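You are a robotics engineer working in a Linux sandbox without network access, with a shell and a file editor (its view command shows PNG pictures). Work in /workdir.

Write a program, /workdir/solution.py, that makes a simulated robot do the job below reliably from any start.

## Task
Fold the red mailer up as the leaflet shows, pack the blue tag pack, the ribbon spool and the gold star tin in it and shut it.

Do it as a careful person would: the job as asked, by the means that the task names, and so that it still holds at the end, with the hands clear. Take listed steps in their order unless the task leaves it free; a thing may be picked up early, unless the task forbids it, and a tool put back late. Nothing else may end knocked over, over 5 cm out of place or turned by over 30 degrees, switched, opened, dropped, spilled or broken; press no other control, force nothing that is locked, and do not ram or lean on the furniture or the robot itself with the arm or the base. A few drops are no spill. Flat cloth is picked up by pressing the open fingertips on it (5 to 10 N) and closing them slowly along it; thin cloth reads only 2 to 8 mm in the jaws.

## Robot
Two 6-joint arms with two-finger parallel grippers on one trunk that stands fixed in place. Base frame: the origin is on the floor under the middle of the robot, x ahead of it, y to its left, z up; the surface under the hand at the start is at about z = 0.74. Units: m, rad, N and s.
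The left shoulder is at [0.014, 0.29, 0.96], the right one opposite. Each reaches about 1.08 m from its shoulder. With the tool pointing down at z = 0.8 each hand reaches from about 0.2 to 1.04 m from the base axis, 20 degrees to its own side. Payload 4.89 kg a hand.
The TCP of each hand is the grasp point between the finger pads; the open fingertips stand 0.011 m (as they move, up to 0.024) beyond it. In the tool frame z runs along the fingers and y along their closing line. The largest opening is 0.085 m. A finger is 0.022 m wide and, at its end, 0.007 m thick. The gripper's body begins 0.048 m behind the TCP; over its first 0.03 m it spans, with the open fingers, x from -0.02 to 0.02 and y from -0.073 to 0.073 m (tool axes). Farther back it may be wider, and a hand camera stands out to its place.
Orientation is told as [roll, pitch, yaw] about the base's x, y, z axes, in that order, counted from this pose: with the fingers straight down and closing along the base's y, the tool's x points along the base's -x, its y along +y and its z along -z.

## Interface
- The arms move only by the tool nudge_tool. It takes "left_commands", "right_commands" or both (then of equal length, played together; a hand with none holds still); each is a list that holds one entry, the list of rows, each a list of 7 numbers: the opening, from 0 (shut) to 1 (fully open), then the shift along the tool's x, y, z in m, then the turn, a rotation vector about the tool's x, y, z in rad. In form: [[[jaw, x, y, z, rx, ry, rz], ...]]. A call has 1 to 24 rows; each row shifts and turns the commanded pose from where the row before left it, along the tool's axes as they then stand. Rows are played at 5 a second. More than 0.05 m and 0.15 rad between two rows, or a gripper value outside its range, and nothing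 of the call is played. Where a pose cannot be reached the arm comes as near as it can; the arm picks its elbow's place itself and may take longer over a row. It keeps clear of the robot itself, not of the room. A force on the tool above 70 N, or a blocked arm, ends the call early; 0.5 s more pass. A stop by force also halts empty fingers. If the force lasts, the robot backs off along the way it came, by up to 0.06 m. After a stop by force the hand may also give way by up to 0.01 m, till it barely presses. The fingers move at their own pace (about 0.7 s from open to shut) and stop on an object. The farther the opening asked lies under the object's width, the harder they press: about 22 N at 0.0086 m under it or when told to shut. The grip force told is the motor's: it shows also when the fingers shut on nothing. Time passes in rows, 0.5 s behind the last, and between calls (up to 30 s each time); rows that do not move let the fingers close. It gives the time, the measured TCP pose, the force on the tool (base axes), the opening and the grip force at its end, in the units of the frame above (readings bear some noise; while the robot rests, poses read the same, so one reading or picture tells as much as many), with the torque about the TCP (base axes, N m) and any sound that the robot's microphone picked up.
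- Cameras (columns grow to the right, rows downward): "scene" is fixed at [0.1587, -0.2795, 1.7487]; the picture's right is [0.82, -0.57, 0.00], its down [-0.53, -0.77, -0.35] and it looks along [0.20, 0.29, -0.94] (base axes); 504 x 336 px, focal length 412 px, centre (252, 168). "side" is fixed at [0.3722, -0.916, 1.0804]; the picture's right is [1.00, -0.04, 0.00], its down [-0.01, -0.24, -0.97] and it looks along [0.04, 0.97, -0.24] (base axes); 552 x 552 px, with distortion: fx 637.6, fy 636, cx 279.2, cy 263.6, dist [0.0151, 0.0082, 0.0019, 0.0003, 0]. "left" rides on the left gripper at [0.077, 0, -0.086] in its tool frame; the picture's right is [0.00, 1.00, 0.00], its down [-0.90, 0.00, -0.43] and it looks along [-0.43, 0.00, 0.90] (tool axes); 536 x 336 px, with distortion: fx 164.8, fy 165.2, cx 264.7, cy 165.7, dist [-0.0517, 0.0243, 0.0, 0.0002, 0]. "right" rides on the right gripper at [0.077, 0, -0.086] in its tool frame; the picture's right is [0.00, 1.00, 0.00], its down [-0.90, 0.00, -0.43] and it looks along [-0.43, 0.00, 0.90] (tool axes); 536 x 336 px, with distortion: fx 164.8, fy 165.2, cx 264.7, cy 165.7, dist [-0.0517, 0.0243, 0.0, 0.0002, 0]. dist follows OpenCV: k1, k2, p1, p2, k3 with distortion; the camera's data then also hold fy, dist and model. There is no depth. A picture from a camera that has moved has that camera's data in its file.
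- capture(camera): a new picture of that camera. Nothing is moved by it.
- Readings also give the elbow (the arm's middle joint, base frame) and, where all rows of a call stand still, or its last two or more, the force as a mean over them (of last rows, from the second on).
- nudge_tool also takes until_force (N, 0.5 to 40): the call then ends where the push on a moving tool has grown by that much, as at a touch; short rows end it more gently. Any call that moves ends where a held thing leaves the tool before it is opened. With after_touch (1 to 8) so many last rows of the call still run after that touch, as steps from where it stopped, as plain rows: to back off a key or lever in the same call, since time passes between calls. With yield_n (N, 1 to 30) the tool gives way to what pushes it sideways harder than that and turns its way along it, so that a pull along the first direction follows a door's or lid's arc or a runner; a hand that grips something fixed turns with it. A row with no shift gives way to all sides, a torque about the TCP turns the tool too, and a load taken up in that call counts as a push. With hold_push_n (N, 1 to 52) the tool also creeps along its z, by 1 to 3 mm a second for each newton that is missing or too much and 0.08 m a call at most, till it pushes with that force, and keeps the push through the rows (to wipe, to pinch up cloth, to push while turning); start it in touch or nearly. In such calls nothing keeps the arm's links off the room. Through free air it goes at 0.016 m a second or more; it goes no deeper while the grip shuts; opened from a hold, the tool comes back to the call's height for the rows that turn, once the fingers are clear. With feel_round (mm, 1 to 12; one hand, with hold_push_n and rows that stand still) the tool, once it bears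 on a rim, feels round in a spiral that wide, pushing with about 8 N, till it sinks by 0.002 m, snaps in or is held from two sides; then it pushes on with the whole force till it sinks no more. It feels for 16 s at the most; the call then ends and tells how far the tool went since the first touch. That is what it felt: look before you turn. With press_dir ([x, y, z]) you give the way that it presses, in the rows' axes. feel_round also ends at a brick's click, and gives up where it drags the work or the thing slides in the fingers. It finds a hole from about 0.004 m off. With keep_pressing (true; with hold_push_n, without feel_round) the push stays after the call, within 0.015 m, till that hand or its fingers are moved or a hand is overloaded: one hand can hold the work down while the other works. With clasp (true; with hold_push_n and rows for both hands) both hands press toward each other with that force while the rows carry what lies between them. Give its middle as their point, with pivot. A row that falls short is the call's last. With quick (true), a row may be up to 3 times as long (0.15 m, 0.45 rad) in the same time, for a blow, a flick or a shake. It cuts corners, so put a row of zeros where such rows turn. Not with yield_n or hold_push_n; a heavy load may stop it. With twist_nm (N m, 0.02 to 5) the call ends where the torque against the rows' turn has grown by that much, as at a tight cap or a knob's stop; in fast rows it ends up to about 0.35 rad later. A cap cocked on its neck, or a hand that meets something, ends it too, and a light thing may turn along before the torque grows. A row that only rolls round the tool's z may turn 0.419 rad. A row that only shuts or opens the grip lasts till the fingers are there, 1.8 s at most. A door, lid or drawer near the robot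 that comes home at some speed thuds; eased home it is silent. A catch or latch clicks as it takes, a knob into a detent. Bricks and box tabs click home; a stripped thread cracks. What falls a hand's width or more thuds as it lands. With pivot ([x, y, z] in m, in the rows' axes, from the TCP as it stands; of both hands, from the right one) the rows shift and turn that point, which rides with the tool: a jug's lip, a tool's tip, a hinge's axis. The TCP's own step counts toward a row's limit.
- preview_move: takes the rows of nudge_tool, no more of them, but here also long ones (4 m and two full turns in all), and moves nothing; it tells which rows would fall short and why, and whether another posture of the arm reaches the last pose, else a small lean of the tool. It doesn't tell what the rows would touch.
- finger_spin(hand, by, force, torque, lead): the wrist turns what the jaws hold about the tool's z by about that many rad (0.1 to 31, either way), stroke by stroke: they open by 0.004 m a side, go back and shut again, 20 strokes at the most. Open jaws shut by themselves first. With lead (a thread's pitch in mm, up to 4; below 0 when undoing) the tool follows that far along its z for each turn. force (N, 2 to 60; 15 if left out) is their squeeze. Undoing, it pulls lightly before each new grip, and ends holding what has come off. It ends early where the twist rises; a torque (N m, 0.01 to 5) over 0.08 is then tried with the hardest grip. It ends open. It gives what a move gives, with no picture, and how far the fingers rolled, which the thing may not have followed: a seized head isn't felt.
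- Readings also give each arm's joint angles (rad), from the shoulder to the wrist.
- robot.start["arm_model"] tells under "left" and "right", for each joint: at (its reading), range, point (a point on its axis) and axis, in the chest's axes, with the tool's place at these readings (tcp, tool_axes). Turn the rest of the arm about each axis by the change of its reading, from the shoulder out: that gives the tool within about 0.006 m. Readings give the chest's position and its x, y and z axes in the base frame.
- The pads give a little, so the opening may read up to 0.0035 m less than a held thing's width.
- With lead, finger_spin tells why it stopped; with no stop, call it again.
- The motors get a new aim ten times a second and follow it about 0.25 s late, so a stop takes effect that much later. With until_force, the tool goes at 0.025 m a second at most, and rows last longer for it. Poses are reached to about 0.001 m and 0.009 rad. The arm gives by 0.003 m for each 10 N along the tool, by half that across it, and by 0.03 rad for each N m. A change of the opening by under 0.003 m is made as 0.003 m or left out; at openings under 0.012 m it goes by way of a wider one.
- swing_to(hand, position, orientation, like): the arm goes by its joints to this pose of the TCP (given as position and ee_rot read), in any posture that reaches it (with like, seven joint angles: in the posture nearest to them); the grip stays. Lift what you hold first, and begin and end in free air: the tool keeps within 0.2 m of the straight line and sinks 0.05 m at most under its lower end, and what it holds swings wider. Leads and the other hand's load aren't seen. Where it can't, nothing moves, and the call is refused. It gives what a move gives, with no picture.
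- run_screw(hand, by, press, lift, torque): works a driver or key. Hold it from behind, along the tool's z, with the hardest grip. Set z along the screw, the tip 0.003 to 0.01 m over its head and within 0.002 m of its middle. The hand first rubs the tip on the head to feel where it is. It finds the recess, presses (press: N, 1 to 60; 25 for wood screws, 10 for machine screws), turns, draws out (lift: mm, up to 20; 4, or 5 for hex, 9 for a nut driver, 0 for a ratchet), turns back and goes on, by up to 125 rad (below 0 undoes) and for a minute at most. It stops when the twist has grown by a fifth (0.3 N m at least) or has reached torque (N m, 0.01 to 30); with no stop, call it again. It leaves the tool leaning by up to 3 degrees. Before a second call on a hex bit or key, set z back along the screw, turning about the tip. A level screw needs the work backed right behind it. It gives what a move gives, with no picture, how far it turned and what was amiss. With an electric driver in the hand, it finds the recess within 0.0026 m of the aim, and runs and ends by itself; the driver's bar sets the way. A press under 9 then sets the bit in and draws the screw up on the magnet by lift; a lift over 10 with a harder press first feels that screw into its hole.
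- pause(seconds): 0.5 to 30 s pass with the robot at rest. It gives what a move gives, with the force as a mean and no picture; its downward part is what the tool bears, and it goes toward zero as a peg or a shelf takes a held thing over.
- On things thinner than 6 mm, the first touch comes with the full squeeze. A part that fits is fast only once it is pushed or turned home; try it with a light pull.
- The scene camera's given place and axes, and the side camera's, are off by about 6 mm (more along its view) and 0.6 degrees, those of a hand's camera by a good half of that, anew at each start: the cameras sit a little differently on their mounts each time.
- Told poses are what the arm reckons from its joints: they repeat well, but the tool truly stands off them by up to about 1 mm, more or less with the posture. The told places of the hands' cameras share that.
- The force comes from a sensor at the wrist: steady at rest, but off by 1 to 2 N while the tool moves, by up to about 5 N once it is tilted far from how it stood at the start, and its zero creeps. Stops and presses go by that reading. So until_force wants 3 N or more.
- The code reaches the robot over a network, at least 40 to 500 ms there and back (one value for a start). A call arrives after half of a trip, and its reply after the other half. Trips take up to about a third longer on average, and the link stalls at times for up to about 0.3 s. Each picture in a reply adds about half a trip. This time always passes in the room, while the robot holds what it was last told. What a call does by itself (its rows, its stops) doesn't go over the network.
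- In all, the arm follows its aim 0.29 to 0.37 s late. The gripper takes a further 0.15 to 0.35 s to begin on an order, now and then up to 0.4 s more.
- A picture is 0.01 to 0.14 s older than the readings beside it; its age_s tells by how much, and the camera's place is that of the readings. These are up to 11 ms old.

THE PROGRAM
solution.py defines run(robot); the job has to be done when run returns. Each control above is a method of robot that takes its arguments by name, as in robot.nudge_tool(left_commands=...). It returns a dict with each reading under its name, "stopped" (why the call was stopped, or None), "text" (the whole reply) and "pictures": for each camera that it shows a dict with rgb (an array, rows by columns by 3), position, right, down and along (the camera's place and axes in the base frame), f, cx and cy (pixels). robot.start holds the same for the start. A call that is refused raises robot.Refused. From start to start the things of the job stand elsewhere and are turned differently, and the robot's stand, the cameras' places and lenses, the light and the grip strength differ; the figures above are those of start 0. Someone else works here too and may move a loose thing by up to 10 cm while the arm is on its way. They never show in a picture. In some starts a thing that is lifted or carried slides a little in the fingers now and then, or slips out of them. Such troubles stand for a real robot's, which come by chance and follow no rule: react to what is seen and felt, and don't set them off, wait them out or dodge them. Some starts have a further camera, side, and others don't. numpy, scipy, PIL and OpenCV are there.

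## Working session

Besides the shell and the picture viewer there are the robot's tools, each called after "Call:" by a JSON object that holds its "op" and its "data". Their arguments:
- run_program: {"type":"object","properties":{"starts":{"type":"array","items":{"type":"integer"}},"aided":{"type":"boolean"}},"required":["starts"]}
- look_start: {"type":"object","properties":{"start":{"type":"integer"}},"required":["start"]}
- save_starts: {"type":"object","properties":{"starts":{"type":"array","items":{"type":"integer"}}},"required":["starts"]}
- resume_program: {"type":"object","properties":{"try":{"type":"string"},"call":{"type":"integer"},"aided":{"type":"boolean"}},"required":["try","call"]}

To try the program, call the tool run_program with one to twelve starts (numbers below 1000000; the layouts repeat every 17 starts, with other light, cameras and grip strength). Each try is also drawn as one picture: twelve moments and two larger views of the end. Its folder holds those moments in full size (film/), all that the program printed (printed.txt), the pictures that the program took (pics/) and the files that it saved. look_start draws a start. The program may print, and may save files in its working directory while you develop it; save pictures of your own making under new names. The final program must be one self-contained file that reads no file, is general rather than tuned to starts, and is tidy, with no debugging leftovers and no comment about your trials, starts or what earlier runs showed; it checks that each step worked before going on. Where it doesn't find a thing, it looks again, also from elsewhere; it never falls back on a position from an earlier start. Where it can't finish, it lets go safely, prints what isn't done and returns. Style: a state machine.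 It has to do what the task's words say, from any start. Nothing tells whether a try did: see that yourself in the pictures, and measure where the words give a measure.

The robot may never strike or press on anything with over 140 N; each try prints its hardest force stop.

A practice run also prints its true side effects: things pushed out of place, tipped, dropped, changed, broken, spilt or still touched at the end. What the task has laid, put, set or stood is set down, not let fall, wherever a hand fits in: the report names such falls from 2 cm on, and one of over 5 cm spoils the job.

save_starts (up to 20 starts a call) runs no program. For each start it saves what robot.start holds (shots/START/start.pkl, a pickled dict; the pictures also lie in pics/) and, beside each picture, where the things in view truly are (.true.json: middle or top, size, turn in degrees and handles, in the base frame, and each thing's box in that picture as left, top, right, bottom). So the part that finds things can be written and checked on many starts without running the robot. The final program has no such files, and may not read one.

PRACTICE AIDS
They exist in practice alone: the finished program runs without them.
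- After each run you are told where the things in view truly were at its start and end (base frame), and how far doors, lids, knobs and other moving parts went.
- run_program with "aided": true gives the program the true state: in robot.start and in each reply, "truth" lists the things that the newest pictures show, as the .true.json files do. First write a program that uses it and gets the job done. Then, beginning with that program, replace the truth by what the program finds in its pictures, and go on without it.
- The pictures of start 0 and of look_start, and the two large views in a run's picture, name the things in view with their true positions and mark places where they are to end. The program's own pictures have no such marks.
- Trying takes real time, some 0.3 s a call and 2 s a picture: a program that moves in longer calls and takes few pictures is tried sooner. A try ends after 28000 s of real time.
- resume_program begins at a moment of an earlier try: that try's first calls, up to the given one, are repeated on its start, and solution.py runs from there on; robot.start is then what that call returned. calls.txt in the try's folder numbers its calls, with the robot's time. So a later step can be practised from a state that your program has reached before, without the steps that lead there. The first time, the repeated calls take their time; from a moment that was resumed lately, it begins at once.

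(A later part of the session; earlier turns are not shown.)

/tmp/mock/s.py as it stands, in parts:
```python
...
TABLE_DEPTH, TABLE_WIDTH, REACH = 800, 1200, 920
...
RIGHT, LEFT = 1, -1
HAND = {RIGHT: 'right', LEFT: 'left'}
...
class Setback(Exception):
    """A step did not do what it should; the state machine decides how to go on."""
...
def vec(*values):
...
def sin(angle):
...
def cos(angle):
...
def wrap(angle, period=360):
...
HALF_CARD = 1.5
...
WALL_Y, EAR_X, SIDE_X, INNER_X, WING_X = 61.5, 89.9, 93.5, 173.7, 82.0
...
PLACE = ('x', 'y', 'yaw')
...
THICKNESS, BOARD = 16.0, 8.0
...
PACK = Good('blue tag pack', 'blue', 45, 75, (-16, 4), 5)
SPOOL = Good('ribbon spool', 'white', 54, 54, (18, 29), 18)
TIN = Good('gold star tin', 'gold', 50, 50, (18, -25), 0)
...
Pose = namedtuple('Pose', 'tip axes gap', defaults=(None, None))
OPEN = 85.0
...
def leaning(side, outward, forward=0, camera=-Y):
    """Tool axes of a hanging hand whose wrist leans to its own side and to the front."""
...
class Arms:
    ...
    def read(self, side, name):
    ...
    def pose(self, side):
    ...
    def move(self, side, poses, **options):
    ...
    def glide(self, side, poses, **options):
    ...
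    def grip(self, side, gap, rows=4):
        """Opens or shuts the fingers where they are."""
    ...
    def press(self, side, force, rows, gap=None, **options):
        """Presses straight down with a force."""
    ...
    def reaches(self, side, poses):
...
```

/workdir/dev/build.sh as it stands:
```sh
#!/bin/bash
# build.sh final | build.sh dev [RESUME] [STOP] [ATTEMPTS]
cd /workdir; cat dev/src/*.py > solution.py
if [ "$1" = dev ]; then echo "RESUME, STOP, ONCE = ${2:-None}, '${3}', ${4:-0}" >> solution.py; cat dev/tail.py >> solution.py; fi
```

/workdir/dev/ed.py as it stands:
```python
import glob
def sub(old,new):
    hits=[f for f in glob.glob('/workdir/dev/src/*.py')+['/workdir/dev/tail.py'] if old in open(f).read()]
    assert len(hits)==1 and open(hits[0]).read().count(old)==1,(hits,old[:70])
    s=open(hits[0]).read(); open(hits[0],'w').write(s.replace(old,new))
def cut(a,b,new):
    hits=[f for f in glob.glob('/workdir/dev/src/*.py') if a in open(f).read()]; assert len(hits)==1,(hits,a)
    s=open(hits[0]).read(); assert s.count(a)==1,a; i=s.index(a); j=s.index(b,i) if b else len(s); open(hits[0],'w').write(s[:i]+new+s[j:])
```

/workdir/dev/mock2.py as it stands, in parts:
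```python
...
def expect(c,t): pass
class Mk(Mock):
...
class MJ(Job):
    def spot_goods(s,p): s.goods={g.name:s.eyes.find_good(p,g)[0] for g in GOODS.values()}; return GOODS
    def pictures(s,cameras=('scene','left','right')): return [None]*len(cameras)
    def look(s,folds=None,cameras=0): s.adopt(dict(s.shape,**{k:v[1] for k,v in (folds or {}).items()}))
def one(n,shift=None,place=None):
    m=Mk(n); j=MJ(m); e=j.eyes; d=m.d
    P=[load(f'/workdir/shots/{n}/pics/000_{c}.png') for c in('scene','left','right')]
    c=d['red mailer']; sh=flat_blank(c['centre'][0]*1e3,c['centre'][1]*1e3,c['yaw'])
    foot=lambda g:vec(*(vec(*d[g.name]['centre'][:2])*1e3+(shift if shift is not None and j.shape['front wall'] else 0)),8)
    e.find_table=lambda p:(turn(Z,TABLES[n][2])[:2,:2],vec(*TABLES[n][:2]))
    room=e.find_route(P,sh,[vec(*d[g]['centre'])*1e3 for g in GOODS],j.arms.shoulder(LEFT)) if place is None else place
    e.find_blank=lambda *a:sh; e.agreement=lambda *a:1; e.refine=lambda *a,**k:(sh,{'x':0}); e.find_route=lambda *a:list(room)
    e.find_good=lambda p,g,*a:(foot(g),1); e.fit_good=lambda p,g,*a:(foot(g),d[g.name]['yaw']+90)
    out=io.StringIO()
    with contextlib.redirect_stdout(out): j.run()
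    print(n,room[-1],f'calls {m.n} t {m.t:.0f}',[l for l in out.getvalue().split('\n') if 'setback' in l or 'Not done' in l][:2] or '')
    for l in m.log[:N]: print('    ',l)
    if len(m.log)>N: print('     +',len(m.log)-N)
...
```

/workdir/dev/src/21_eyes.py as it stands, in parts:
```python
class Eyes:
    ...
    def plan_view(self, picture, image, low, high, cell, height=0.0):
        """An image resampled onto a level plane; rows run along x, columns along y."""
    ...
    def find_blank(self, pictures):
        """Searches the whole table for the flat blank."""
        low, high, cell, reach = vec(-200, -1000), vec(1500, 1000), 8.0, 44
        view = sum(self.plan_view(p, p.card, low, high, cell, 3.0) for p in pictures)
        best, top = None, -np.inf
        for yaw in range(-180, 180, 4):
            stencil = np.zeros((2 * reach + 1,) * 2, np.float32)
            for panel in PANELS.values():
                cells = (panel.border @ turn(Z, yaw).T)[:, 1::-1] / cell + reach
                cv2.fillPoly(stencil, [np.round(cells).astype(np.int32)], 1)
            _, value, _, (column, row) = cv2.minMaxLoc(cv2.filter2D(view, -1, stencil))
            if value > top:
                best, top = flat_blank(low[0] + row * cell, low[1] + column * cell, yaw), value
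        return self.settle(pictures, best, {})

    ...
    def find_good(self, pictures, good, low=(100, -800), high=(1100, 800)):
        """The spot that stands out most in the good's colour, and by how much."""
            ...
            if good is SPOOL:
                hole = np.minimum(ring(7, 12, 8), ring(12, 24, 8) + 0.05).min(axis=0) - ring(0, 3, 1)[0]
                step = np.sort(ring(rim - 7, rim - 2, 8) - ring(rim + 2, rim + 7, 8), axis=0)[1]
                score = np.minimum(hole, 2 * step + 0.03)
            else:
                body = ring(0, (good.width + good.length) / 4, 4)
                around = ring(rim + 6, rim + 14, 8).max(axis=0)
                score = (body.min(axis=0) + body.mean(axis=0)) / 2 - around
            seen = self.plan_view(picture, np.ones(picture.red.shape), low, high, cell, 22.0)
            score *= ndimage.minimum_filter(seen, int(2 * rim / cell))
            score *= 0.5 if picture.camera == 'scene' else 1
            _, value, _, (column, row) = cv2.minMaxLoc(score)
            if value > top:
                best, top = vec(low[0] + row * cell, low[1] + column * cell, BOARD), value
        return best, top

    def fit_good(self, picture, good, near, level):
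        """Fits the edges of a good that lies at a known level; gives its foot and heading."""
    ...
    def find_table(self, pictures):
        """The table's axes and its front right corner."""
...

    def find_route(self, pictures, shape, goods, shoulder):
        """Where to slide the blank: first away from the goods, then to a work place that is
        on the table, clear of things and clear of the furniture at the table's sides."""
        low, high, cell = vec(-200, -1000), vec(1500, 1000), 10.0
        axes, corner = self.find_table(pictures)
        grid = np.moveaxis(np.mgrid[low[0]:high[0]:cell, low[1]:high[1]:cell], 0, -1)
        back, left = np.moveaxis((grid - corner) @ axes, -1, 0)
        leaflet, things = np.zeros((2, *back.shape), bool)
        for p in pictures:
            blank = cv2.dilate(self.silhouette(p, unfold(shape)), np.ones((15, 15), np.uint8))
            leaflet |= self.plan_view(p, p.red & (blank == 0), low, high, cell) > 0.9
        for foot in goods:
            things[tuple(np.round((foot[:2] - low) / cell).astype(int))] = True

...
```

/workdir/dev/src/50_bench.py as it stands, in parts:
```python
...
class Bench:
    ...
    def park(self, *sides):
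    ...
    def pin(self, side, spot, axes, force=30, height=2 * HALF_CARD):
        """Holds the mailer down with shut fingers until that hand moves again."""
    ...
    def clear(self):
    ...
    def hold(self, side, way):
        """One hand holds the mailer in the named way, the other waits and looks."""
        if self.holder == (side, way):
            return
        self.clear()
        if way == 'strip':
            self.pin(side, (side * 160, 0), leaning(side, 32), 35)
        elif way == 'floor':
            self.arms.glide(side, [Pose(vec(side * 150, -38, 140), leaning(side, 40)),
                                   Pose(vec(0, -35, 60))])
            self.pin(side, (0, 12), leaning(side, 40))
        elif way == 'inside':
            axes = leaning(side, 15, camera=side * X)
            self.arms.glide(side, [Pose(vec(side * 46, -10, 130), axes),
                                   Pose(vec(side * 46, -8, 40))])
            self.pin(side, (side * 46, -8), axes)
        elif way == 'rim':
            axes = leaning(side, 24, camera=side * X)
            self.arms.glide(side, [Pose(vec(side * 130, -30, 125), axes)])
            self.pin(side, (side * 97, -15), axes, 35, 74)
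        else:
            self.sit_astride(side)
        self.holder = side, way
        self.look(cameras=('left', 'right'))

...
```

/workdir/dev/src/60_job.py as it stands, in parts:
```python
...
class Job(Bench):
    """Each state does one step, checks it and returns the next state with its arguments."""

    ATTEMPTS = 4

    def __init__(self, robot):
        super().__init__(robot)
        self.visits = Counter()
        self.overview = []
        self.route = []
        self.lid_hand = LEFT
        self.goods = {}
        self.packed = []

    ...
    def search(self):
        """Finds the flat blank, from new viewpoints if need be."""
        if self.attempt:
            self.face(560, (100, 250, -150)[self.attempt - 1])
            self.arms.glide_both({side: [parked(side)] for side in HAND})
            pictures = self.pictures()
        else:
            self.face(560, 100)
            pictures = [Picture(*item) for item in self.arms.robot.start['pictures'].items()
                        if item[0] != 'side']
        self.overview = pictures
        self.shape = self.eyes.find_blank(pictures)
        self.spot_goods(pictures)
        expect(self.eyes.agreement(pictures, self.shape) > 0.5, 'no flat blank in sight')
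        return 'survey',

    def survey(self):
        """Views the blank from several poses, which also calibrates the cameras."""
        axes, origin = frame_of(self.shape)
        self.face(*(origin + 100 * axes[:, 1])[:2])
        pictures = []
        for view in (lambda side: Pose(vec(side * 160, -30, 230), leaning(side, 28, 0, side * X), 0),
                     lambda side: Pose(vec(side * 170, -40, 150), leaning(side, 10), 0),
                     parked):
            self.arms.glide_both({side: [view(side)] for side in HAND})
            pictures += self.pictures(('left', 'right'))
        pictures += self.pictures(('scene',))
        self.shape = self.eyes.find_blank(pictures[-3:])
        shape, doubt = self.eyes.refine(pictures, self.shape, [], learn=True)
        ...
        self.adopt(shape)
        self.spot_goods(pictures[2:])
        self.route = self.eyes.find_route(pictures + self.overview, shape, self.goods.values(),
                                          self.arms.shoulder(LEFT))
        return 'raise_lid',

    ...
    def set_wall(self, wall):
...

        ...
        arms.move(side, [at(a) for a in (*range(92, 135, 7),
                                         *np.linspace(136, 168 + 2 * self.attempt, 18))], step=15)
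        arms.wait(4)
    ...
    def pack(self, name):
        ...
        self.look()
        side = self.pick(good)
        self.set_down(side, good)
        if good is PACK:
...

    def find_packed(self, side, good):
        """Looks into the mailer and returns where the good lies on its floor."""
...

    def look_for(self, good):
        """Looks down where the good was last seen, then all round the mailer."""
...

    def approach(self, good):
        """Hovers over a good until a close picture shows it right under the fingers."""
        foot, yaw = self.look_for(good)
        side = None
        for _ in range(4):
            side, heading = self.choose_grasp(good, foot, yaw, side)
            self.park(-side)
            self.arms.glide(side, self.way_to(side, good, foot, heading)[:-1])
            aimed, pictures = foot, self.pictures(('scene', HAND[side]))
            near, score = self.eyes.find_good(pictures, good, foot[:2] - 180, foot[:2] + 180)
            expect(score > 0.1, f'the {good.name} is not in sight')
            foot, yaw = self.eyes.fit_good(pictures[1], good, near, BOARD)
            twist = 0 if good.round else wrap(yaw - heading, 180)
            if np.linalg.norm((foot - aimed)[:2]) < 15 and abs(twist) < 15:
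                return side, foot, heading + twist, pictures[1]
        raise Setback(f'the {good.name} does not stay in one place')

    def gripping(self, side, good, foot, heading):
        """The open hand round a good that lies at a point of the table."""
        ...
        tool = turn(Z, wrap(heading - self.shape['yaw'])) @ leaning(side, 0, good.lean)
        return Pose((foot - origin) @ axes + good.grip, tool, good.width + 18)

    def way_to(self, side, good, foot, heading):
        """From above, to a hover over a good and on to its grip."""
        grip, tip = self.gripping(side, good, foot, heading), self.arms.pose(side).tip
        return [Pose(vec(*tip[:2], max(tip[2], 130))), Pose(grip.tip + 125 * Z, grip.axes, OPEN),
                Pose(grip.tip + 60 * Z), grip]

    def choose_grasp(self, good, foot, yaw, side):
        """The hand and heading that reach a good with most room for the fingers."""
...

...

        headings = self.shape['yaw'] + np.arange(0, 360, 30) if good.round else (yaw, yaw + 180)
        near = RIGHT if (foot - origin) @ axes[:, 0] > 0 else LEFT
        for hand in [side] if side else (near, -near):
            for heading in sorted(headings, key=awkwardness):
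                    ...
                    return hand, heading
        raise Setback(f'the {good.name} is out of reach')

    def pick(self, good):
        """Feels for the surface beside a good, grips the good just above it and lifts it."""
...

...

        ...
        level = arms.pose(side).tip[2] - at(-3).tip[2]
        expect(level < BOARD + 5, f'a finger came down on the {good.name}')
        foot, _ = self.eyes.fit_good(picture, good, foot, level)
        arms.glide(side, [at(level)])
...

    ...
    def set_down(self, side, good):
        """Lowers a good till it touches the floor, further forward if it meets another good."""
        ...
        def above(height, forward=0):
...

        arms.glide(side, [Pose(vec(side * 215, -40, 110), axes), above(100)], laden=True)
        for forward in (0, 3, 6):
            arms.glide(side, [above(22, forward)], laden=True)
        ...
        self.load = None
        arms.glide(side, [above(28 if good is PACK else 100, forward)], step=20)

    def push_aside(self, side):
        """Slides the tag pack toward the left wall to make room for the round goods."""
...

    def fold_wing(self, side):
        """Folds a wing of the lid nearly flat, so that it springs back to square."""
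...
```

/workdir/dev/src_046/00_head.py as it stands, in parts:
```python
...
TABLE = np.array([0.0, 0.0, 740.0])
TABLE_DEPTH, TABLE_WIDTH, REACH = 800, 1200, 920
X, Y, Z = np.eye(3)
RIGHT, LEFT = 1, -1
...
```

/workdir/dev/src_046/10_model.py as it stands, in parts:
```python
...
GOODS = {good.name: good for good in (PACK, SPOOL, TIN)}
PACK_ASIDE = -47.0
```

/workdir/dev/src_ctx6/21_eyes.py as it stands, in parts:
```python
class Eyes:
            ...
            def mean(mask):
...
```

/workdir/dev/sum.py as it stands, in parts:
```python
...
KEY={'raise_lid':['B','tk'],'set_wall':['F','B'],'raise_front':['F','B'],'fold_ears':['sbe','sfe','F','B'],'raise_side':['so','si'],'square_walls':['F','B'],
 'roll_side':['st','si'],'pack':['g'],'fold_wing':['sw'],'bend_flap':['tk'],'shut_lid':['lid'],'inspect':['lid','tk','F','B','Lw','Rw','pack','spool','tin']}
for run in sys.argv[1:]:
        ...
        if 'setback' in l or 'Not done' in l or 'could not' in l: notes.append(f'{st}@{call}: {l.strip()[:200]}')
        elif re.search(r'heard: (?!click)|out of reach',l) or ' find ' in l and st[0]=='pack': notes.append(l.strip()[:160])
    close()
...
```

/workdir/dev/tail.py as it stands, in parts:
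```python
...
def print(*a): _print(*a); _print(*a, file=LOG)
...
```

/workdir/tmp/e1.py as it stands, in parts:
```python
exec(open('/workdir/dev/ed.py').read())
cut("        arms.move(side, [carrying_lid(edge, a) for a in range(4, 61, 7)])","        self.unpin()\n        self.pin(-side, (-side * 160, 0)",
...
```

```bash
cd /workdir && cat > /tmp/e4.py <<'EOF'
exec(open('/workdir/dev/ed.py').read())
cut('''        best, top = None, -np.inf
        for picture in pictures:
            view = self.plan_view(picture, picture.colour''','''            seen = self.plan_view(picture, np.ones''','''
        def ring(image, inner, outer, sectors):
            band = (radius >= inner) & (radius < outer)
            masks = [band & (bearing * sectors // 360 == k) for k in range(sectors)]
            return np.array([cv2.filter2D(image, -1, mask / mask.sum()) for mask in masks])

        best, top = None, -np.inf
        for picture in pictures:
            view = self.plan_view(picture, picture.colour[good.colour], low, high, cell, 22.0)
            if good is SPOOL:
                face = np.minimum(ring(view, 7, 12, 8), ring(view, 12, 24, 8) + 0.05).min(axis=0)
                step = ring(view, rim - 7, rim - 2, 8) - ring(view, rim + 2, rim + 7, 8)
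                score = np.minimum(face - ring(view, 0, 3, 1)[0],
                                   2 * np.sort(step, axis=0)[1] + 0.03)
            else:
                no_glare = cv2.morphologyEx(view, cv2.MORPH_CLOSE,
                                            cv2.getStructuringElement(cv2.MORPH_ELLIPSE, (13, 13)))
                body = ring(no_glare, 0, (good.width + good.length) / 4, 4)
                around = ring(no_glare, rim + 6, rim + 14, 8)
                score = (body.min(axis=0) + body.mean(axis=0)) / 2 - around.max(axis=0)
''')
# approach / choose_grasp
cut('''    def approach(self, good):''','''    def gripping''','''    def approach(self, good):
        """Hovers over a good until a close picture shows it right under the fingers."""
        foot, yaw = self.look_for(good)
        side = None
        for _ in range(4):
            side, heading = self.choose_grasp(good, foot, yaw, side)
            self.arms.glide(side, self.way_to(side, good, foot, heading)[:-1])
            aimed, picture = foot, self.arms.picture(HAND[side])
            near, score = self.eyes.find_good([picture], good, foot[:2] - 170, foot[:2] + 170)
            expect(score > 0.07, f'the {good.name} is no longer there')
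            foot, yaw = self.eyes.fit_good(picture, good, near, BOARD)
            twist = 0 if good.round else wrap(yaw - heading, 180)
            if np.linalg.norm((foot - aimed)[:2]) < 15 and abs(twist) < 15:
                return side, foot, heading + twist, picture
        raise Setback(f'the {good.name} does not stay in one place')

''')
cut('''        near = RIGHT if (foot - origin) @ axes[:, 0] > 0 else LEFT
''','''        raise Setback(f'the {good.name} is out of reach')''','''        near = RIGHT if (foot - origin) @ axes[:, 0] > -40 else LEFT
        for hand in [side] if side else (near, -near):
            if hand == near and not side:
                self.park(-hand)
            elif not side:
                self.stand_off(-hand)
            for heading in sorted(headings, key=awkwardness):
                way = self.way_to(hand, good, foot, heading)
                if self.forearm_room(hand, way[-1]) > 100 and self.arms.reaches(hand, way):
                    return hand, heading
''')
sub('''    def pick(self, good):''','''    def forearm_room(self, side, pose):
        """How far the forearm's low end keeps from the furniture beside the table."""
        (axes, origin), (table, corner) = self.arms.frame, self.table
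        shoulder = self.arms.shoulder(side)
        x, y = (axes @ (pose.tip - WRIST * pose.axes[:, 2]) + origin)[:2] - shoulder
        radius = np.sqrt(max(x * x + y * y - WRIST_OFFSET ** 2, 0))
        bearing = np.degrees(np.arctan2(y, x) - side * np.arctan2(WRIST_OFFSET, radius))
        end = shoulder + (radius - WRIST_LINK) * vec(cos(bearing), sin(bearing))
        back, left = (end - corner) @ table
        return np.hypot(max(0, FREE_FRONT - back), max(0, min(left, TABLE_WIDTH - left)))

    def stand_off(self, side):
        """Raises a hand high before its shoulder, so that the other can work on its side."""
        axes, origin = self.arms.frame
        tip = (vec(*self.arms.shoulder(side), 520) + 400 * X - origin) @ axes
        self.arms.glide(side, [Pose(self.arms.pose(side).tip + 100 * Z), Pose(tip, leaning(side, 0))])

    def pick(self, good):''')
sub('''TABLE_DEPTH, TABLE_WIDTH, REACH = 800, 1200, 920
''','''TABLE_DEPTH, TABLE_WIDTH, FREE_FRONT = 800, 1200, 280
REACH, WRIST, WRIST_LINK, WRIST_OFFSET = 920, 266, 100, 127
''')
sub('''        self.route = self.eyes.find_route(pictures + self.overview, shape, self.goods.values(),
                                          self.arms.shoulder(LEFT))
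''','''        pictures += self.overview
        self.table = self.eyes.find_table(pictures)
        self.route = self.eyes.find_route(pictures, shape, self.table, self.goods.values(),
                                          self.arms.shoulder(LEFT))
''')
sub('''def find_route(self, pictures, shape, goods, shoulder):''','''def find_route(self, pictures, shape, table, goods, shoulder):''')
sub('''        axes, corner = self.find_table(pictures)
''','''        axes, corner = table
''')
sub('''        self.route = []
''','''        self.table = None
        self.route = []
''')
sub('''tool, good.width + 18)''','''tool, good.width + 13)''')
sub('''        expect(level < BOARD + 5, f'a finger came down on the {good.name}')
''','''        if level > BOARD + 5:
            arms.press(side, 6, 8, gap=OPEN)
            raise Setback(f'a finger came down on something by the {good.name}; spread it away')
''')
sub('''        self.clear()
        self.look()
        for side in HAND:
            self.pin(side, (side * 150, 0)''','''        goal = self.route[-1]
        self.clear()
        self.look()
        for side in HAND:
            self.pin(side, (side * 150, 0)''')
sub('''        self.clear()
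        self.look()
        return 'raise_front',
''','''        self.clear()
        self.look()
        miss = goal - [self.shape[name] for name in PLACE]
        if np.hypot(*miss[:2]) + 3 * abs(wrap(miss[2])) > 15 and self.attempt < 2:
            self.route = [goal]
            return 'slide',
        return 'raise_front',
''')
sub('ATTEMPTS = 4','ATTEMPTS = 5')
sub('(100, 250, -150)[self.attempt - 1]','(100, 250, -150, 0)[self.attempt - 1]')
sub("168 + 2 * self.attempt","168 + 2 * min(self.attempt, 3)")
s=open('/workdir/dev/mock2.py').read()
s=s.replace("e.find_route(P,sh,[","e.find_route(P,sh,e.find_table(P),[").replace("def pictures(s,cameras","def find_packed(s,*a): pass\n    def pictures(s,cameras")
s=s.replace("m=Mk(n); j=MJ(m);","m=Mk(n); j=MJ(m); j.arms.picture=lambda c:None;")
open('/workdir/dev/mock2.py','w').write(s)
EOF
python3 /tmp/e4.py && OMP_NUM_THREADS=1 python3 dev/ev_fit.py 045 046 047 | grep -v white; ROOM=45 N=20 OMP_NUM_THREADS=1 python3 dev/mock2.py 16 15
```

```text
('blue', 'approach') 20 score [0.11 0.16 0.28] near [ 5.3  11.18] fit [1.53 2.07 2.19] yaw 1.5
('blue', 'find_packed') 9 score [0.39 0.45 0.52] near [2.5 7.5] fit [0.84 1.45 1.67] yaw 1.0
('blue', 'look_for') 19 score [0.15 0.27 0.35] near [5.   9.01] fit [1.03 1.93 2.25] yaw 1.0
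('gold', 'approach') 16 score [0.3  0.39 0.43] near [0.  2.5] fit [1.43 1.65 2.85] yaw 0.0
('gold', 'find_packed') 8 score [0.27 0.27 0.29] near [1.25 3.54] fit [0.63 1.29 1.38] yaw 0.0
('gold', 'look_for') 15 score [0.18 0.21 0.33] near [2.5 5. ] fit [1.12 1.46 2.02] yaw 0.0
('blue', 'approach') [ 0.11 11.18  0.8   1.5 ] 047_start209/pics/244_right.png
16 [680.  70. -75.] calls 255 t 603 
     #8 touch_table:921<raise_lid:1126 cabinet 44 eh
     #80 fold_ears:1243 cabinet 19 fa
     #81 fold_ears:1246 cabinet 25 fa
15 [600. 230. -90.] calls 246 t 586 
```

```bash
cd /workdir && cat > dev/mock3.py <<'EOF'
# mock with goods shifted: which hand picks, setbacks, room
import sys; sys.argv=sys.argv[:1]+sys.argv[1:]
src=open('/workdir/dev/mock2.py').read().split("if __name__")[0]; exec(src)
_p=Job.pick
def pk(s,g): r=_p(s,g); s.arms.robot.log+=[f'{g.colour} by LEFT']*(r==LEFT); return r
Job.pick=pk
from multiprocessing import Pool
def f(a):
    o=io.StringIO()
    with contextlib.redirect_stdout(o): print(a[1],end=' '); one(a[0],vec(*a[1]))
    return ''.join(l+'\n' for l in o.getvalue().split('\n') if l and not re.search('touch_table|fold_|raise_|set_wall|roll_|bend_|shut_',l))
with Pool(2) as p: print(''.join(p.map(f,[(int(n),s) for n in sys.argv[1:] for s in ((-60,-80),(60,-80))],1)),end='')
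EOF
time ROOM=25 N=40 OMP_NUM_THREADS=1 python3 dev/mock3.py 16 15 14 13 4 2 | cut -c1-170
```

```text
(-60, -80) 16 [680.  70. -75.] calls 257 t 617 
     blue by LEFT
     #191 set_down:1464<pack:1322 cabinet 15 w1
     gold by LEFT
(60, -80) 16 [680.  70. -75.] calls 257 t 616 
     blue by LEFT
     gold by LEFT
(-60, -80) 15 [600. 230. -90.] calls 246 t 588 
(60, -80) 15 [600. 230. -90.] calls 248 t 597 
     blue by LEFT
(-60, -80) 14 [610. 220. -90.] calls 246 t 587 
(60, -80) 14 [610. 220. -90.] calls 248 t 596 
     blue by LEFT
(-60, -80) 13 [ 640.  210. -105.] calls 246 t 587 
(60, -80) 13 [ 640.  210. -105.] calls 246 t 587 
(-60, -80) 4 [540. 190. -90.] calls 246 t 592 
(60, -80) 4 [540. 190. -90.] calls 248 t 599 
     blue by LEFT
(-60, -80) 2 [510. 190. -95.] calls 246 t 590 
(60, -80) 2 [510. 190. -95.] calls 248 t 597 
     blue by LEFT
real	0m19.383s
user	0m37.650s
sys	0m0.163s
```

```bash
cd /workdir && cat > /tmp/e5.py <<'EOF'
exec(open('/workdir/dev/ed.py').read())
cut('''        side = self.pick(good)
''','''    def look_for(self''','''        if not (self.attempt and self.find_packed(RIGHT, good)):
            side = self.pick(good)
            self.set_down(side, good)
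            expect(self.find_packed(side, good), f'the {good.name} is not in the mailer')
        self.packed.append(name)
        return {PACK: ('make_room',), SPOOL: ('pack', TIN.name), TIN: ('fold_wing', LEFT)}[good]

    def find_packed(self, side, good):
        """Looks into the mailer; gives the good's place and turn there, or None."""
        self.arms.glide(side, [Pose(vec(0, -20, 135), leaning(side, 0), OPEN)])
        (axes, origin), picture = self.arms.frame, self.arms.picture(HAND[side])
        near, score = self.eyes.find_good([picture], good, origin[:2] - 130, origin[:2] + 130)
        foot, yaw = self.eyes.fit_good(picture, good, near, 2 * HALF_CARD)
        x, y, _ = (foot - origin) @ axes
        if score > 0.1 and abs(x) < SIDE_X and abs(y) < WALL_Y:
            return x, y, yaw - self.shape['yaw']
        return None

    def make_room(self):
        """Slides the tag pack toward the left wall, to make room for the round goods."""
        side, arms = RIGHT, self.arms
        self.park(-side)
        found = self.find_packed(side, PACK)
        expect(found, f'the {PACK.name} is not in sight')
        x, y, yaw = found
        half = (PACK.width * abs(cos(yaw)) + PACK.length * abs(sin(yaw))) / 2
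        if x - half < 8 - ROOM_X or x + half > 15 or self.attempt > 1:
            return 'pack', SPOOL.name
        y, axes = np.clip(y, -10, 6), leaning(side, 0, PACK.lean)
        arms.glide(side, [Pose(vec(x + half + 18, y, z), axes, 0) for z in (120, 30)])
        arms.move(side, [Pose(vec(x + half + 18, y, 8))], step=5, until_force=6)
        arms.move(side, [Pose(vec(2 * half + 12 - ROOM_X, y, arms.pose(side).tip[2]))], step=6)
        arms.glide(side, [Pose(vec(x + half, y, 25)), Pose(vec(0, -8, 110))])
        return 'make_room',

''')
cut('''    def push_aside(self, side):''','''    def fold_wing''','')
sub('PACK_ASIDE = -47.0','ROOM_X = 69.5')
sub('''        arms.glide(side, [Pose(vec(side * 215, -40, 110), axes), above(100)], laden=True)
''','''        x = np.clip(arms.pose(side).tip[0], -215, 215)
        arms.glide(side, [Pose(vec(x, -40, 110), axes), above(100)], laden=True)
''')
sub('above(28 if good is PACK else 100, forward)','above(100, forward)')
sub('''        return [Pose(vec(*tip[:2], max(tip[2], 130))), Pose(grip.tip + 125 * Z, grip.axes, OPEN),
                Pose(grip.tip + 60 * Z), grip]
''','''        x, y, _ = grip.tip
        return [Pose(vec(*tip[:2], max(tip[2], 130))), Pose(vec(x, min(y, -60), 140)),
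                Pose(grip.tip + 125 * Z, grip.axes, OPEN), Pose(grip.tip + 60 * Z), grip]
''')
s=open('/workdir/dev/mock2.py').read()
s=s.replace("def find_packed(s,*a): pass","def find_packed(s,side,g): s.arms.glide(side, [Pose(vec(0, -20, 135), leaning(side, 0), OPEN)]); return (-47 if s.attempt else -16),4,0")
open('/workdir/dev/mock2.py','w').write(s)
s=open('/workdir/dev/sum.py').read().replace("'pack':['g'],","'pack':['g'],'make_room':['pack'],").replace(" or ' find ' in l and st[0]=='pack'"," or re.search(r'find \\w+ score (0.0|0.1[0-2]|-)',l) and st[0] in('pack','make_room')")
open('/workdir/dev/sum.py','w').write(s)
EOF
python3 /tmp/e5.py; ROOM=25 N=6 OMP_NUM_THREADS=1 python3 dev/mock2.py | grep -v "calls.* $"; ROOM=25 N=40 OMP_NUM_THREADS=1 python3 dev/mock3.py 16 15 4 | cut -c1-170; dev/build.sh dev None '' 0 && python3 dev/smoke.py 2>&1 | tail -3
```

```text
     #238 bend_flap:1522 self right 28 cam-fa
     #238 bend_flap:1522 self right 25 cam-w1
     #239 bend_flap:1523 self right 25 cam-w1
     #238 bend_flap:1522 self right 26 cam-w1
     #239 bend_flap:1523 self right 26 cam-w1
     #80 fold_ears:1243 cabinet 19 fa
(-60, -80) 16 [680.  70. -75.] calls 263 t 626 
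     blue by LEFT
     gold by LEFT
(60, -80) 16 [680.  70. -75.] calls 263 t 624 
     blue by LEFT
     gold by LEFT
(-60, -80) 15 [600. 230. -90.] calls 252 t 598 
(60, -80) 15 [600. 230. -90.] calls 255 t 609 
     blue by LEFT
(-60, -80) 4 [540. 190. -90.] calls 254 t 605 
     #180 approach:1380<pack:1322 self right 9 cam-uh
(60, -80) 4 [540. 190. -90.] calls 255 t 611 
     blue by LEFT
    x, y, yaw = found
    ^^^^^^^^^
TypeError: cannot unpack non-iterable NoneType object
```

```bash
cd /workdir && cat dev/smoke.py | head -30; sed -i 's/^\(.*\)G\[.run.\](/\1G["Job"].find_packed=lambda s,*a:(-47 if s.attempt else -16,4,0); G["run"](/' dev/smoke.py; python3 dev/smoke.py 2>&1 | tail -3; cp -r dev/src dev/src_048
```

```text
# runs solution.py against the mock with frozen start pictures and checks switched off: catches plain Python errors
import sys,runpy; sys.path.insert(0,'/workdir/dev')
from mock import *
class Mk(Mock):
    def capture(s,camera): return {'stopped':None,'text':'','truth':s.truth,'pictures':{camera:s.start['pictures'][camera]}}
    def preview_move(s,**kw): return {'text':''}
os.makedirs('/tmp/mock',exist_ok=True); os.chdir('/tmp/mock')
src=open('/workdir/solution.py').read().replace("    if not condition:\n","    if False:\n").replace("raise Setback('the mailer does not look as it should')","self.adopt(guess)").replace("return self.adopt(shape)","return self.adopt(guess)")
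open('s.py','w').write(src); runpy.run_path('s.py')['run'](Mk(8))
    x, y, yaw = found
    ^^^^^^^^^
TypeError: cannot unpack non-iterable NoneType object
```

```bash
cd /workdir && python3 - <<'EOF'
s=open('/workdir/dev/smoke.py').read()
s=s.replace("open('s.py','w')","src=src.replace('if score > 0.1 and abs(x) < SIDE_X and abs(y) < WALL_Y:\\n','x,y=(-47 if self.attempt else -16),4\\n        if True:\\n')\nopen('s.py','w')")
open('/workdir/dev/smoke.py','w').write(s)
EOF
python3 dev/smoke.py 2>&1 | tail -12
```

```text
raise side right
roll side right
pack blue tag pack
make room
pack ribbon spool
pack gold star tin
fold wing left
fold wing right
bend flap
shut lid
inspect
The mailer is folded, packed and shut.
```

Call:
{"op": "run_program", "data": {"starts": [205,212,215,220,216,218,219,204,206,207], "aided": true}}

```text
start 205: the program ran to its end; ended at 835 s after 443 calls; force stops 0; side effects: pressed on making bench with the arm or base; picture: runs/048_start205/film.png
truly, at the start (base frame, m): red mailer middle [0.365, 0.1, 0.741], turned -62.0 degrees; blue tag pack middle [0.505, -0.225, 0.756], turned -96.0 degrees; red mailer inside top [0.369, 0.101, 0.743], turned -62.0 degrees; ribbon spool middle [0.326, -0.207, 0.756], turned -96.0 degrees; gold star tin middle [0.415, -0.216, 0.756], turned -96.0 degrees; red mailer right lid wing middle [0.588, 0.095, 0.741], turned to 0.0 degrees (shut 90.0, open 0.0); red mailer right back ear middle [0.506, 0.042, 0.741], turned to 0.0 degrees (shut 90.0, open 0.0); red mailer lid middle [0.536, 0.192, 0.741], turned to -0.0 degrees (shut 90.0, open 0.0); red mailer back wall middle [0.452, 0.146, 0.741], turned to -0.0 degrees (shut 90.0, open 0.0); red mailer tuck flap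 middle [0.618, 0.236, 0.741], turned to -0.0 degrees (shut 90.0, open 0.0); red mailer right outer wall middle [0.427, -0.015, 0.741], turned to 0.0 degrees (shut 90.0, open 0.0); red mailer right wall top middle [0.446, -0.05, 0.741], turned to 0.0 degrees (shut 90.0, open 0.0); red mailer right inner wall middle [0.464, -0.085, 0.741], turned to 0.0 degrees (shut 90.0, open 0.0); red mailer left lid wing middle [0.485, 0.288, 0.741], turned to 0.0 degrees (shut 90.0, open 0.0); red mailer left back ear middle [0.395, 0.249, 0.741], turned to 0.0 degrees (shut 90.0, open 0.0); goods board middle [0.415, -0.216, 0.744], turned -96.0 degrees
truly, at the end (base frame, m): red mailer middle [0.612, 0.134, 0.741], turned -88.0 degrees; blue tag pack middle [0.615, 0.176, 0.751], turned -175.0 degrees; red mailer inside top [0.616, 0.134, 0.743], turned -88.0 degrees; ribbon spool middle [0.643, 0.118, 0.751], turned -90.0 degrees; gold star tin middle [0.588, 0.116, 0.751], turned -95.0 degrees; red mailer right wall top middle [0.616, 0.044, 0.814], turned to 92.6 degrees (shut 90.0, open 0.0); red mailer left wall top middle [0.609, 0.224, 0.814], turned to 93.1 degrees (shut 90.0, open 0.0); red mailer right front ear middle [0.582, 0.043, 0.777], turned to 89.6 degrees (shut 90.0, open 0.0); red mailer left front ear middle [0.575, 0.223, 0.777], turned to 89.6 degrees (shut 90.0, open 0.0); red mailer right outer wall middle [0.616, 0.041, 0.778], turned to 89.6 degrees (shut 90.0, open 0.0); red mailer right lid wing middle [0.617, 0.055, 0.785], turned to 96.4 degrees (shut 90.0, open 0.0); red mailer left outer wall middle [0.609, 0.228, 0.778], turned to 89.6 degrees (shut 90.0, open 0.0); red mailer right inner wall middle [0.616, 0.048, 0.778], turned to 86.9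 degrees (shut 90.0, open 0.0); red mailer left lid wing middle [0.611, 0.214, 0.785], turned to 94.7 degrees (shut 90.0, open 0.0); red mailer left inner wall middle [0.609, 0.22, 0.778], turned to 86.3 degrees (shut 90.0, open 0.0); red mailer right back ear middle [0.649, 0.045, 0.776], turned to 89.6 degrees (shut 90.0, open 0.0)
truly, parts that move: red mailer right lid wing turns from 90 (shut) to 0 (open) degrees: 0 at the start, 0 to 165.5 on the way, 96.4 at the end; red mailer right back ear turns from 90 (shut) to 0 (open) degrees: 0 at the start, -72.9 to 153.3 on the way, 89.6 at the end; red mailer lid turns from 90 (shut) to 0 (open) degrees: -0 at the start, -3.6 to 91.2 on the way, 91.1 at the end; red mailer back wall turns from 90 (shut) to 0 (open) degrees: -0 at the start, -0 to 160.9 on the way, 90.9 at the end; red mailer tuck flap turns from 90 (shut) to 0 (open) degrees: -0 at the start, -7.2 to 106.9 on the way, 88.5 at the end; red mailer right outer wall turns from 90 (shut) to 0 (open) degrees: 0 at the start, -0.5 to 90.4 on the way, 89.6 at the end; red mailer right wall top turns from 90 (shut) to 0 (open) degrees: 0 at the start, -4.1 to 94.2 on the way, 92.6 at the end; red mailer right inner wall turns from 90 (shut) to 0 (open) degrees: 0 at the start, 0 to 129.4 on the way, 86.9 at the end
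search
survey
raise lid
set wall back wall
raise front
set wall front wall
fold ears right
fold ears left
raise side left
roll side left
raise side right
roll side right
pack blue tag pack
make room
make room
pack ribbon spool
  setback: a pose is out of reach
  the right hand could not get clear: a pose is out of reach
pack ribbon spool
  setback: stopped in row 6 (right hand): the held thing left the tool; the commanded pose is now the measured one
pack ribbon spool
pack gold star tin
fold wing left
fold wing right
bend flap
shut lid
inspect
shut lid
  setback: stopped in row 2 (right hand): the arm was blocked (forearm on something outside); the commanded pose is now the measured one
shut lid
  setback: stopped in row 3 (right hand): the arm was blocked (forearm on something outside); the commanded pose is now the measured one
shut lid
  setback: stopped in row 3 (right hand): the arm was blocked (forearm on something outside); the commanded pose is now the measured one
shut lid
  setback: stopped in row 3 (right hand): the arm was blocked (forearm on something outside); the commanded pose is now the measured one
Not done: "shut lid" and the steps after it.

start 212: the program ran to its end; ended at 700 s after 341 calls; force stops 0; side effects: none; picture: runs/048_start212/film.png
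truly, at the start (base frame, m): red mailer middle [0.459, 0.168, 0.741], turned -73.0 degrees; blue tag pack middle [0.6, -0.246, 0.756], turned -91.0 degrees; red mailer inside top [0.463, 0.169, 0.743], turned -73.0 degrees; ribbon spool middle [0.42, -0.244, 0.756], turned -91.0 degrees; gold star tin middle [0.51, -0.245, 0.756], turned -91.0 degrees; red mailer lid middle [0.645, 0.225, 0.741], turned to -0.0 degrees (shut 90.0, open 0.0); red mailer tuck flap middle [0.734, 0.252, 0.741], turned to -0.0 degrees (shut 90.0, open 0.0); goods board middle [0.51, -0.245, 0.744], turned -91.0 degrees; red mailer left lid wing middle [0.613, 0.329, 0.741], turned to 0.0 degrees (shut 90.0, open 0.0); red mailer back wall middle [0.553, 0.196, 0.741], turned to -0.0 degrees (shut 90.0, open 0.0); red mailer right lid wing middle [0.677, 0.12, 0.741], turned to 0.0 degrees (shut 90.0, open 0.0); red mailer left back ear middle [0.517, 0.308, 0.741], turned to 0.0 degrees (shut 90.0, open 0.0); red mailer right back ear middle [0.586, 0.084, 0.741], turned to 0.0 degrees (shut 90.0, open 0.0); red mailer right inner wall middle [0.521, -0.032, 0.741], turned to 0.0 degrees (shut 90.0, open 0.0); red mailer left outer wall middle [0.421, 0.292, 0.741], turned to 0.0 degrees (shut 90.0, open 0.0); red mailer right outer wall middle [0.497, 0.043, 0.741], turned to 0.0 degrees (shut 90.0, open 0.0)
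truly, at the end (base frame, m): red mailer middle [0.55, 0.155, 0.741], turned -78.0 degrees; blue tag pack middle [0.546, 0.197, 0.751], turned -162.0 degrees; red mailer inside top [0.554, 0.156, 0.743], turned -78.0 degrees; ribbon spool middle [0.582, 0.143, 0.751], turned -90.0 degrees; gold star tin middle [0.53, 0.132, 0.751], turned -90.0 degrees; red mailer right wall top middle [0.569, 0.067, 0.814], turned to 92.9 degrees (shut 90.0, open 0.0); red mailer left wall top middle [0.531, 0.243, 0.814], turned to 92.4 degrees (shut 90.0, open 0.0); red mailer right front ear middle [0.535, 0.06, 0.777], turned to 89.6 degrees (shut 90.0, open 0.0); red mailer left front ear middle [0.498, 0.236, 0.777], turned to 89.5 degrees (shut 90.0, open 0.0); red mailer right outer wall middle [0.57, 0.063, 0.778], turned to 89.6 degrees (shut 90.0, open 0.0); red mailer right lid wing middle [0.568, 0.077, 0.785], turned to 95.2 degrees (shut 90.0, open 0.0); red mailer left outer wall middle [0.531, 0.246, 0.778], turned to 89.6 degrees (shut 90.0, open 0.0); red mailer left lid wing middle [0.535, 0.233, 0.785], turned to 94.8 degrees (shut 90.0, open 0.0); red mailer right inner wall middle [0.568, 0.07, 0.778], turned to 86.6 degrees (shut 90.0, open 0.0); red mailer left inner wall middle [0.532, 0.239, 0.778], turned to 87.0 degrees (shut 90.0, open 0.0); red mailer right back ear middle [0.601, 0.074, 0.776], turned to 89.6 degrees (shut 90.0, open 0.0)
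truly, parts that move: red mailer lid turns from 90 (shut) to 0 (open) degrees: -0 at the start, -3.5 to 91.2 on the way, 91.2 at the end; red mailer tuck flap turns from 90 (shut) to 0 (open) degrees: -0 at the start, -6.5 to 104.8 on the way, 88.5 at the end; red mailer left lid wing turns from 90 (shut) to 0 (open) degrees: 0 at the start, 0 to 163.5 on the way, 94.8 at the end; red mailer back wall turns from 90 (shut) to 0 (open) degrees: -0 at the start, -0 to 161.7 on the way, 91 at the end; red mailer right lid wing turns from 90 (shut) to 0 (open) degrees: 0 at the start, 0 to 162.9 on the way, 95.2 at the end; red mailer left back ear turns from 90 (shut) to 0 (open) degrees: 0 at the start, -75.6 to 152.2 on the way, 89.6 at the end; red mailer right back ear turns from 90 (shut) to 0 (open) degrees: 0 at the start, -75.6 to 150.7 on the way, 89.6 at the end; red mailer right inner wall turns from 90 (shut) to 0 (open) degrees: 0 at the start, 0 to 129 on the way, 86.6 at the end
search
survey
raise lid
set wall back wall
raise front
set wall front wall
fold ears right
fold ears left
raise side left
roll side left
raise side right
roll side right
pack blue tag pack
make room
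make room
pack ribbon spool
pack gold star tin
fold wing left
fold wing right
bend flap
shut lid
inspect
The mailer is folded, packed and shut.

start 215: the program ran to its end; ended at 771 s after 389 calls; force stops 0; side effects: none; picture: runs/048_start215/film.png
truly, at the start (base frame, m): red mailer middle [0.406, 0.103, 0.741], turned -85.0 degrees; blue tag pack middle [0.548, -0.285, 0.756], turned -87.0 degrees; red mailer inside top [0.41, 0.104, 0.743], turned -85.0 degrees; ribbon spool middle [0.368, -0.293, 0.756], turned -87.0 degrees; gold star tin middle [0.458, -0.289, 0.756], turned -87.0 degrees; red mailer back wall middle [0.504, 0.111, 0.741], turned to -0.0 degrees (shut 90.0, open 0.0); red mailer lid middle [0.6, 0.119, 0.741], turned to -0.0 degrees (shut 90.0, open 0.0); red mailer left lid wing middle [0.591, 0.228, 0.741], turned to 0.0 degrees (shut 90.0, open 0.0); red mailer left back ear middle [0.493, 0.228, 0.741], turned to 0.0 degrees (shut 90.0, open 0.0); red mailer right lid wing middle [0.609, 0.01, 0.741], turned to 0.0 degrees (shut 90.0, open 0.0); red mailer right back ear middle [0.512, -0.006, 0.741], turned to 0.0 degrees (shut 90.0, open 0.0); red mailer tuck flap middle [0.693, 0.127, 0.741], turned to -0.0 degrees (shut 90.0, open 0.0); red mailer left outer wall middle [0.396, 0.233, 0.741], turned to 0.0 degrees (shut 90.0, open 0.0); goods board middle [0.458, -0.289, 0.744], turned -87.0 degrees; red mailer right outer wall middle [0.417, -0.026, 0.741], turned to 0.0 degrees (shut 90.0, open 0.0); red mailer left wall top middle [0.393, 0.273, 0.741], turned to 0.0 degrees (shut 90.0, open 0.0)
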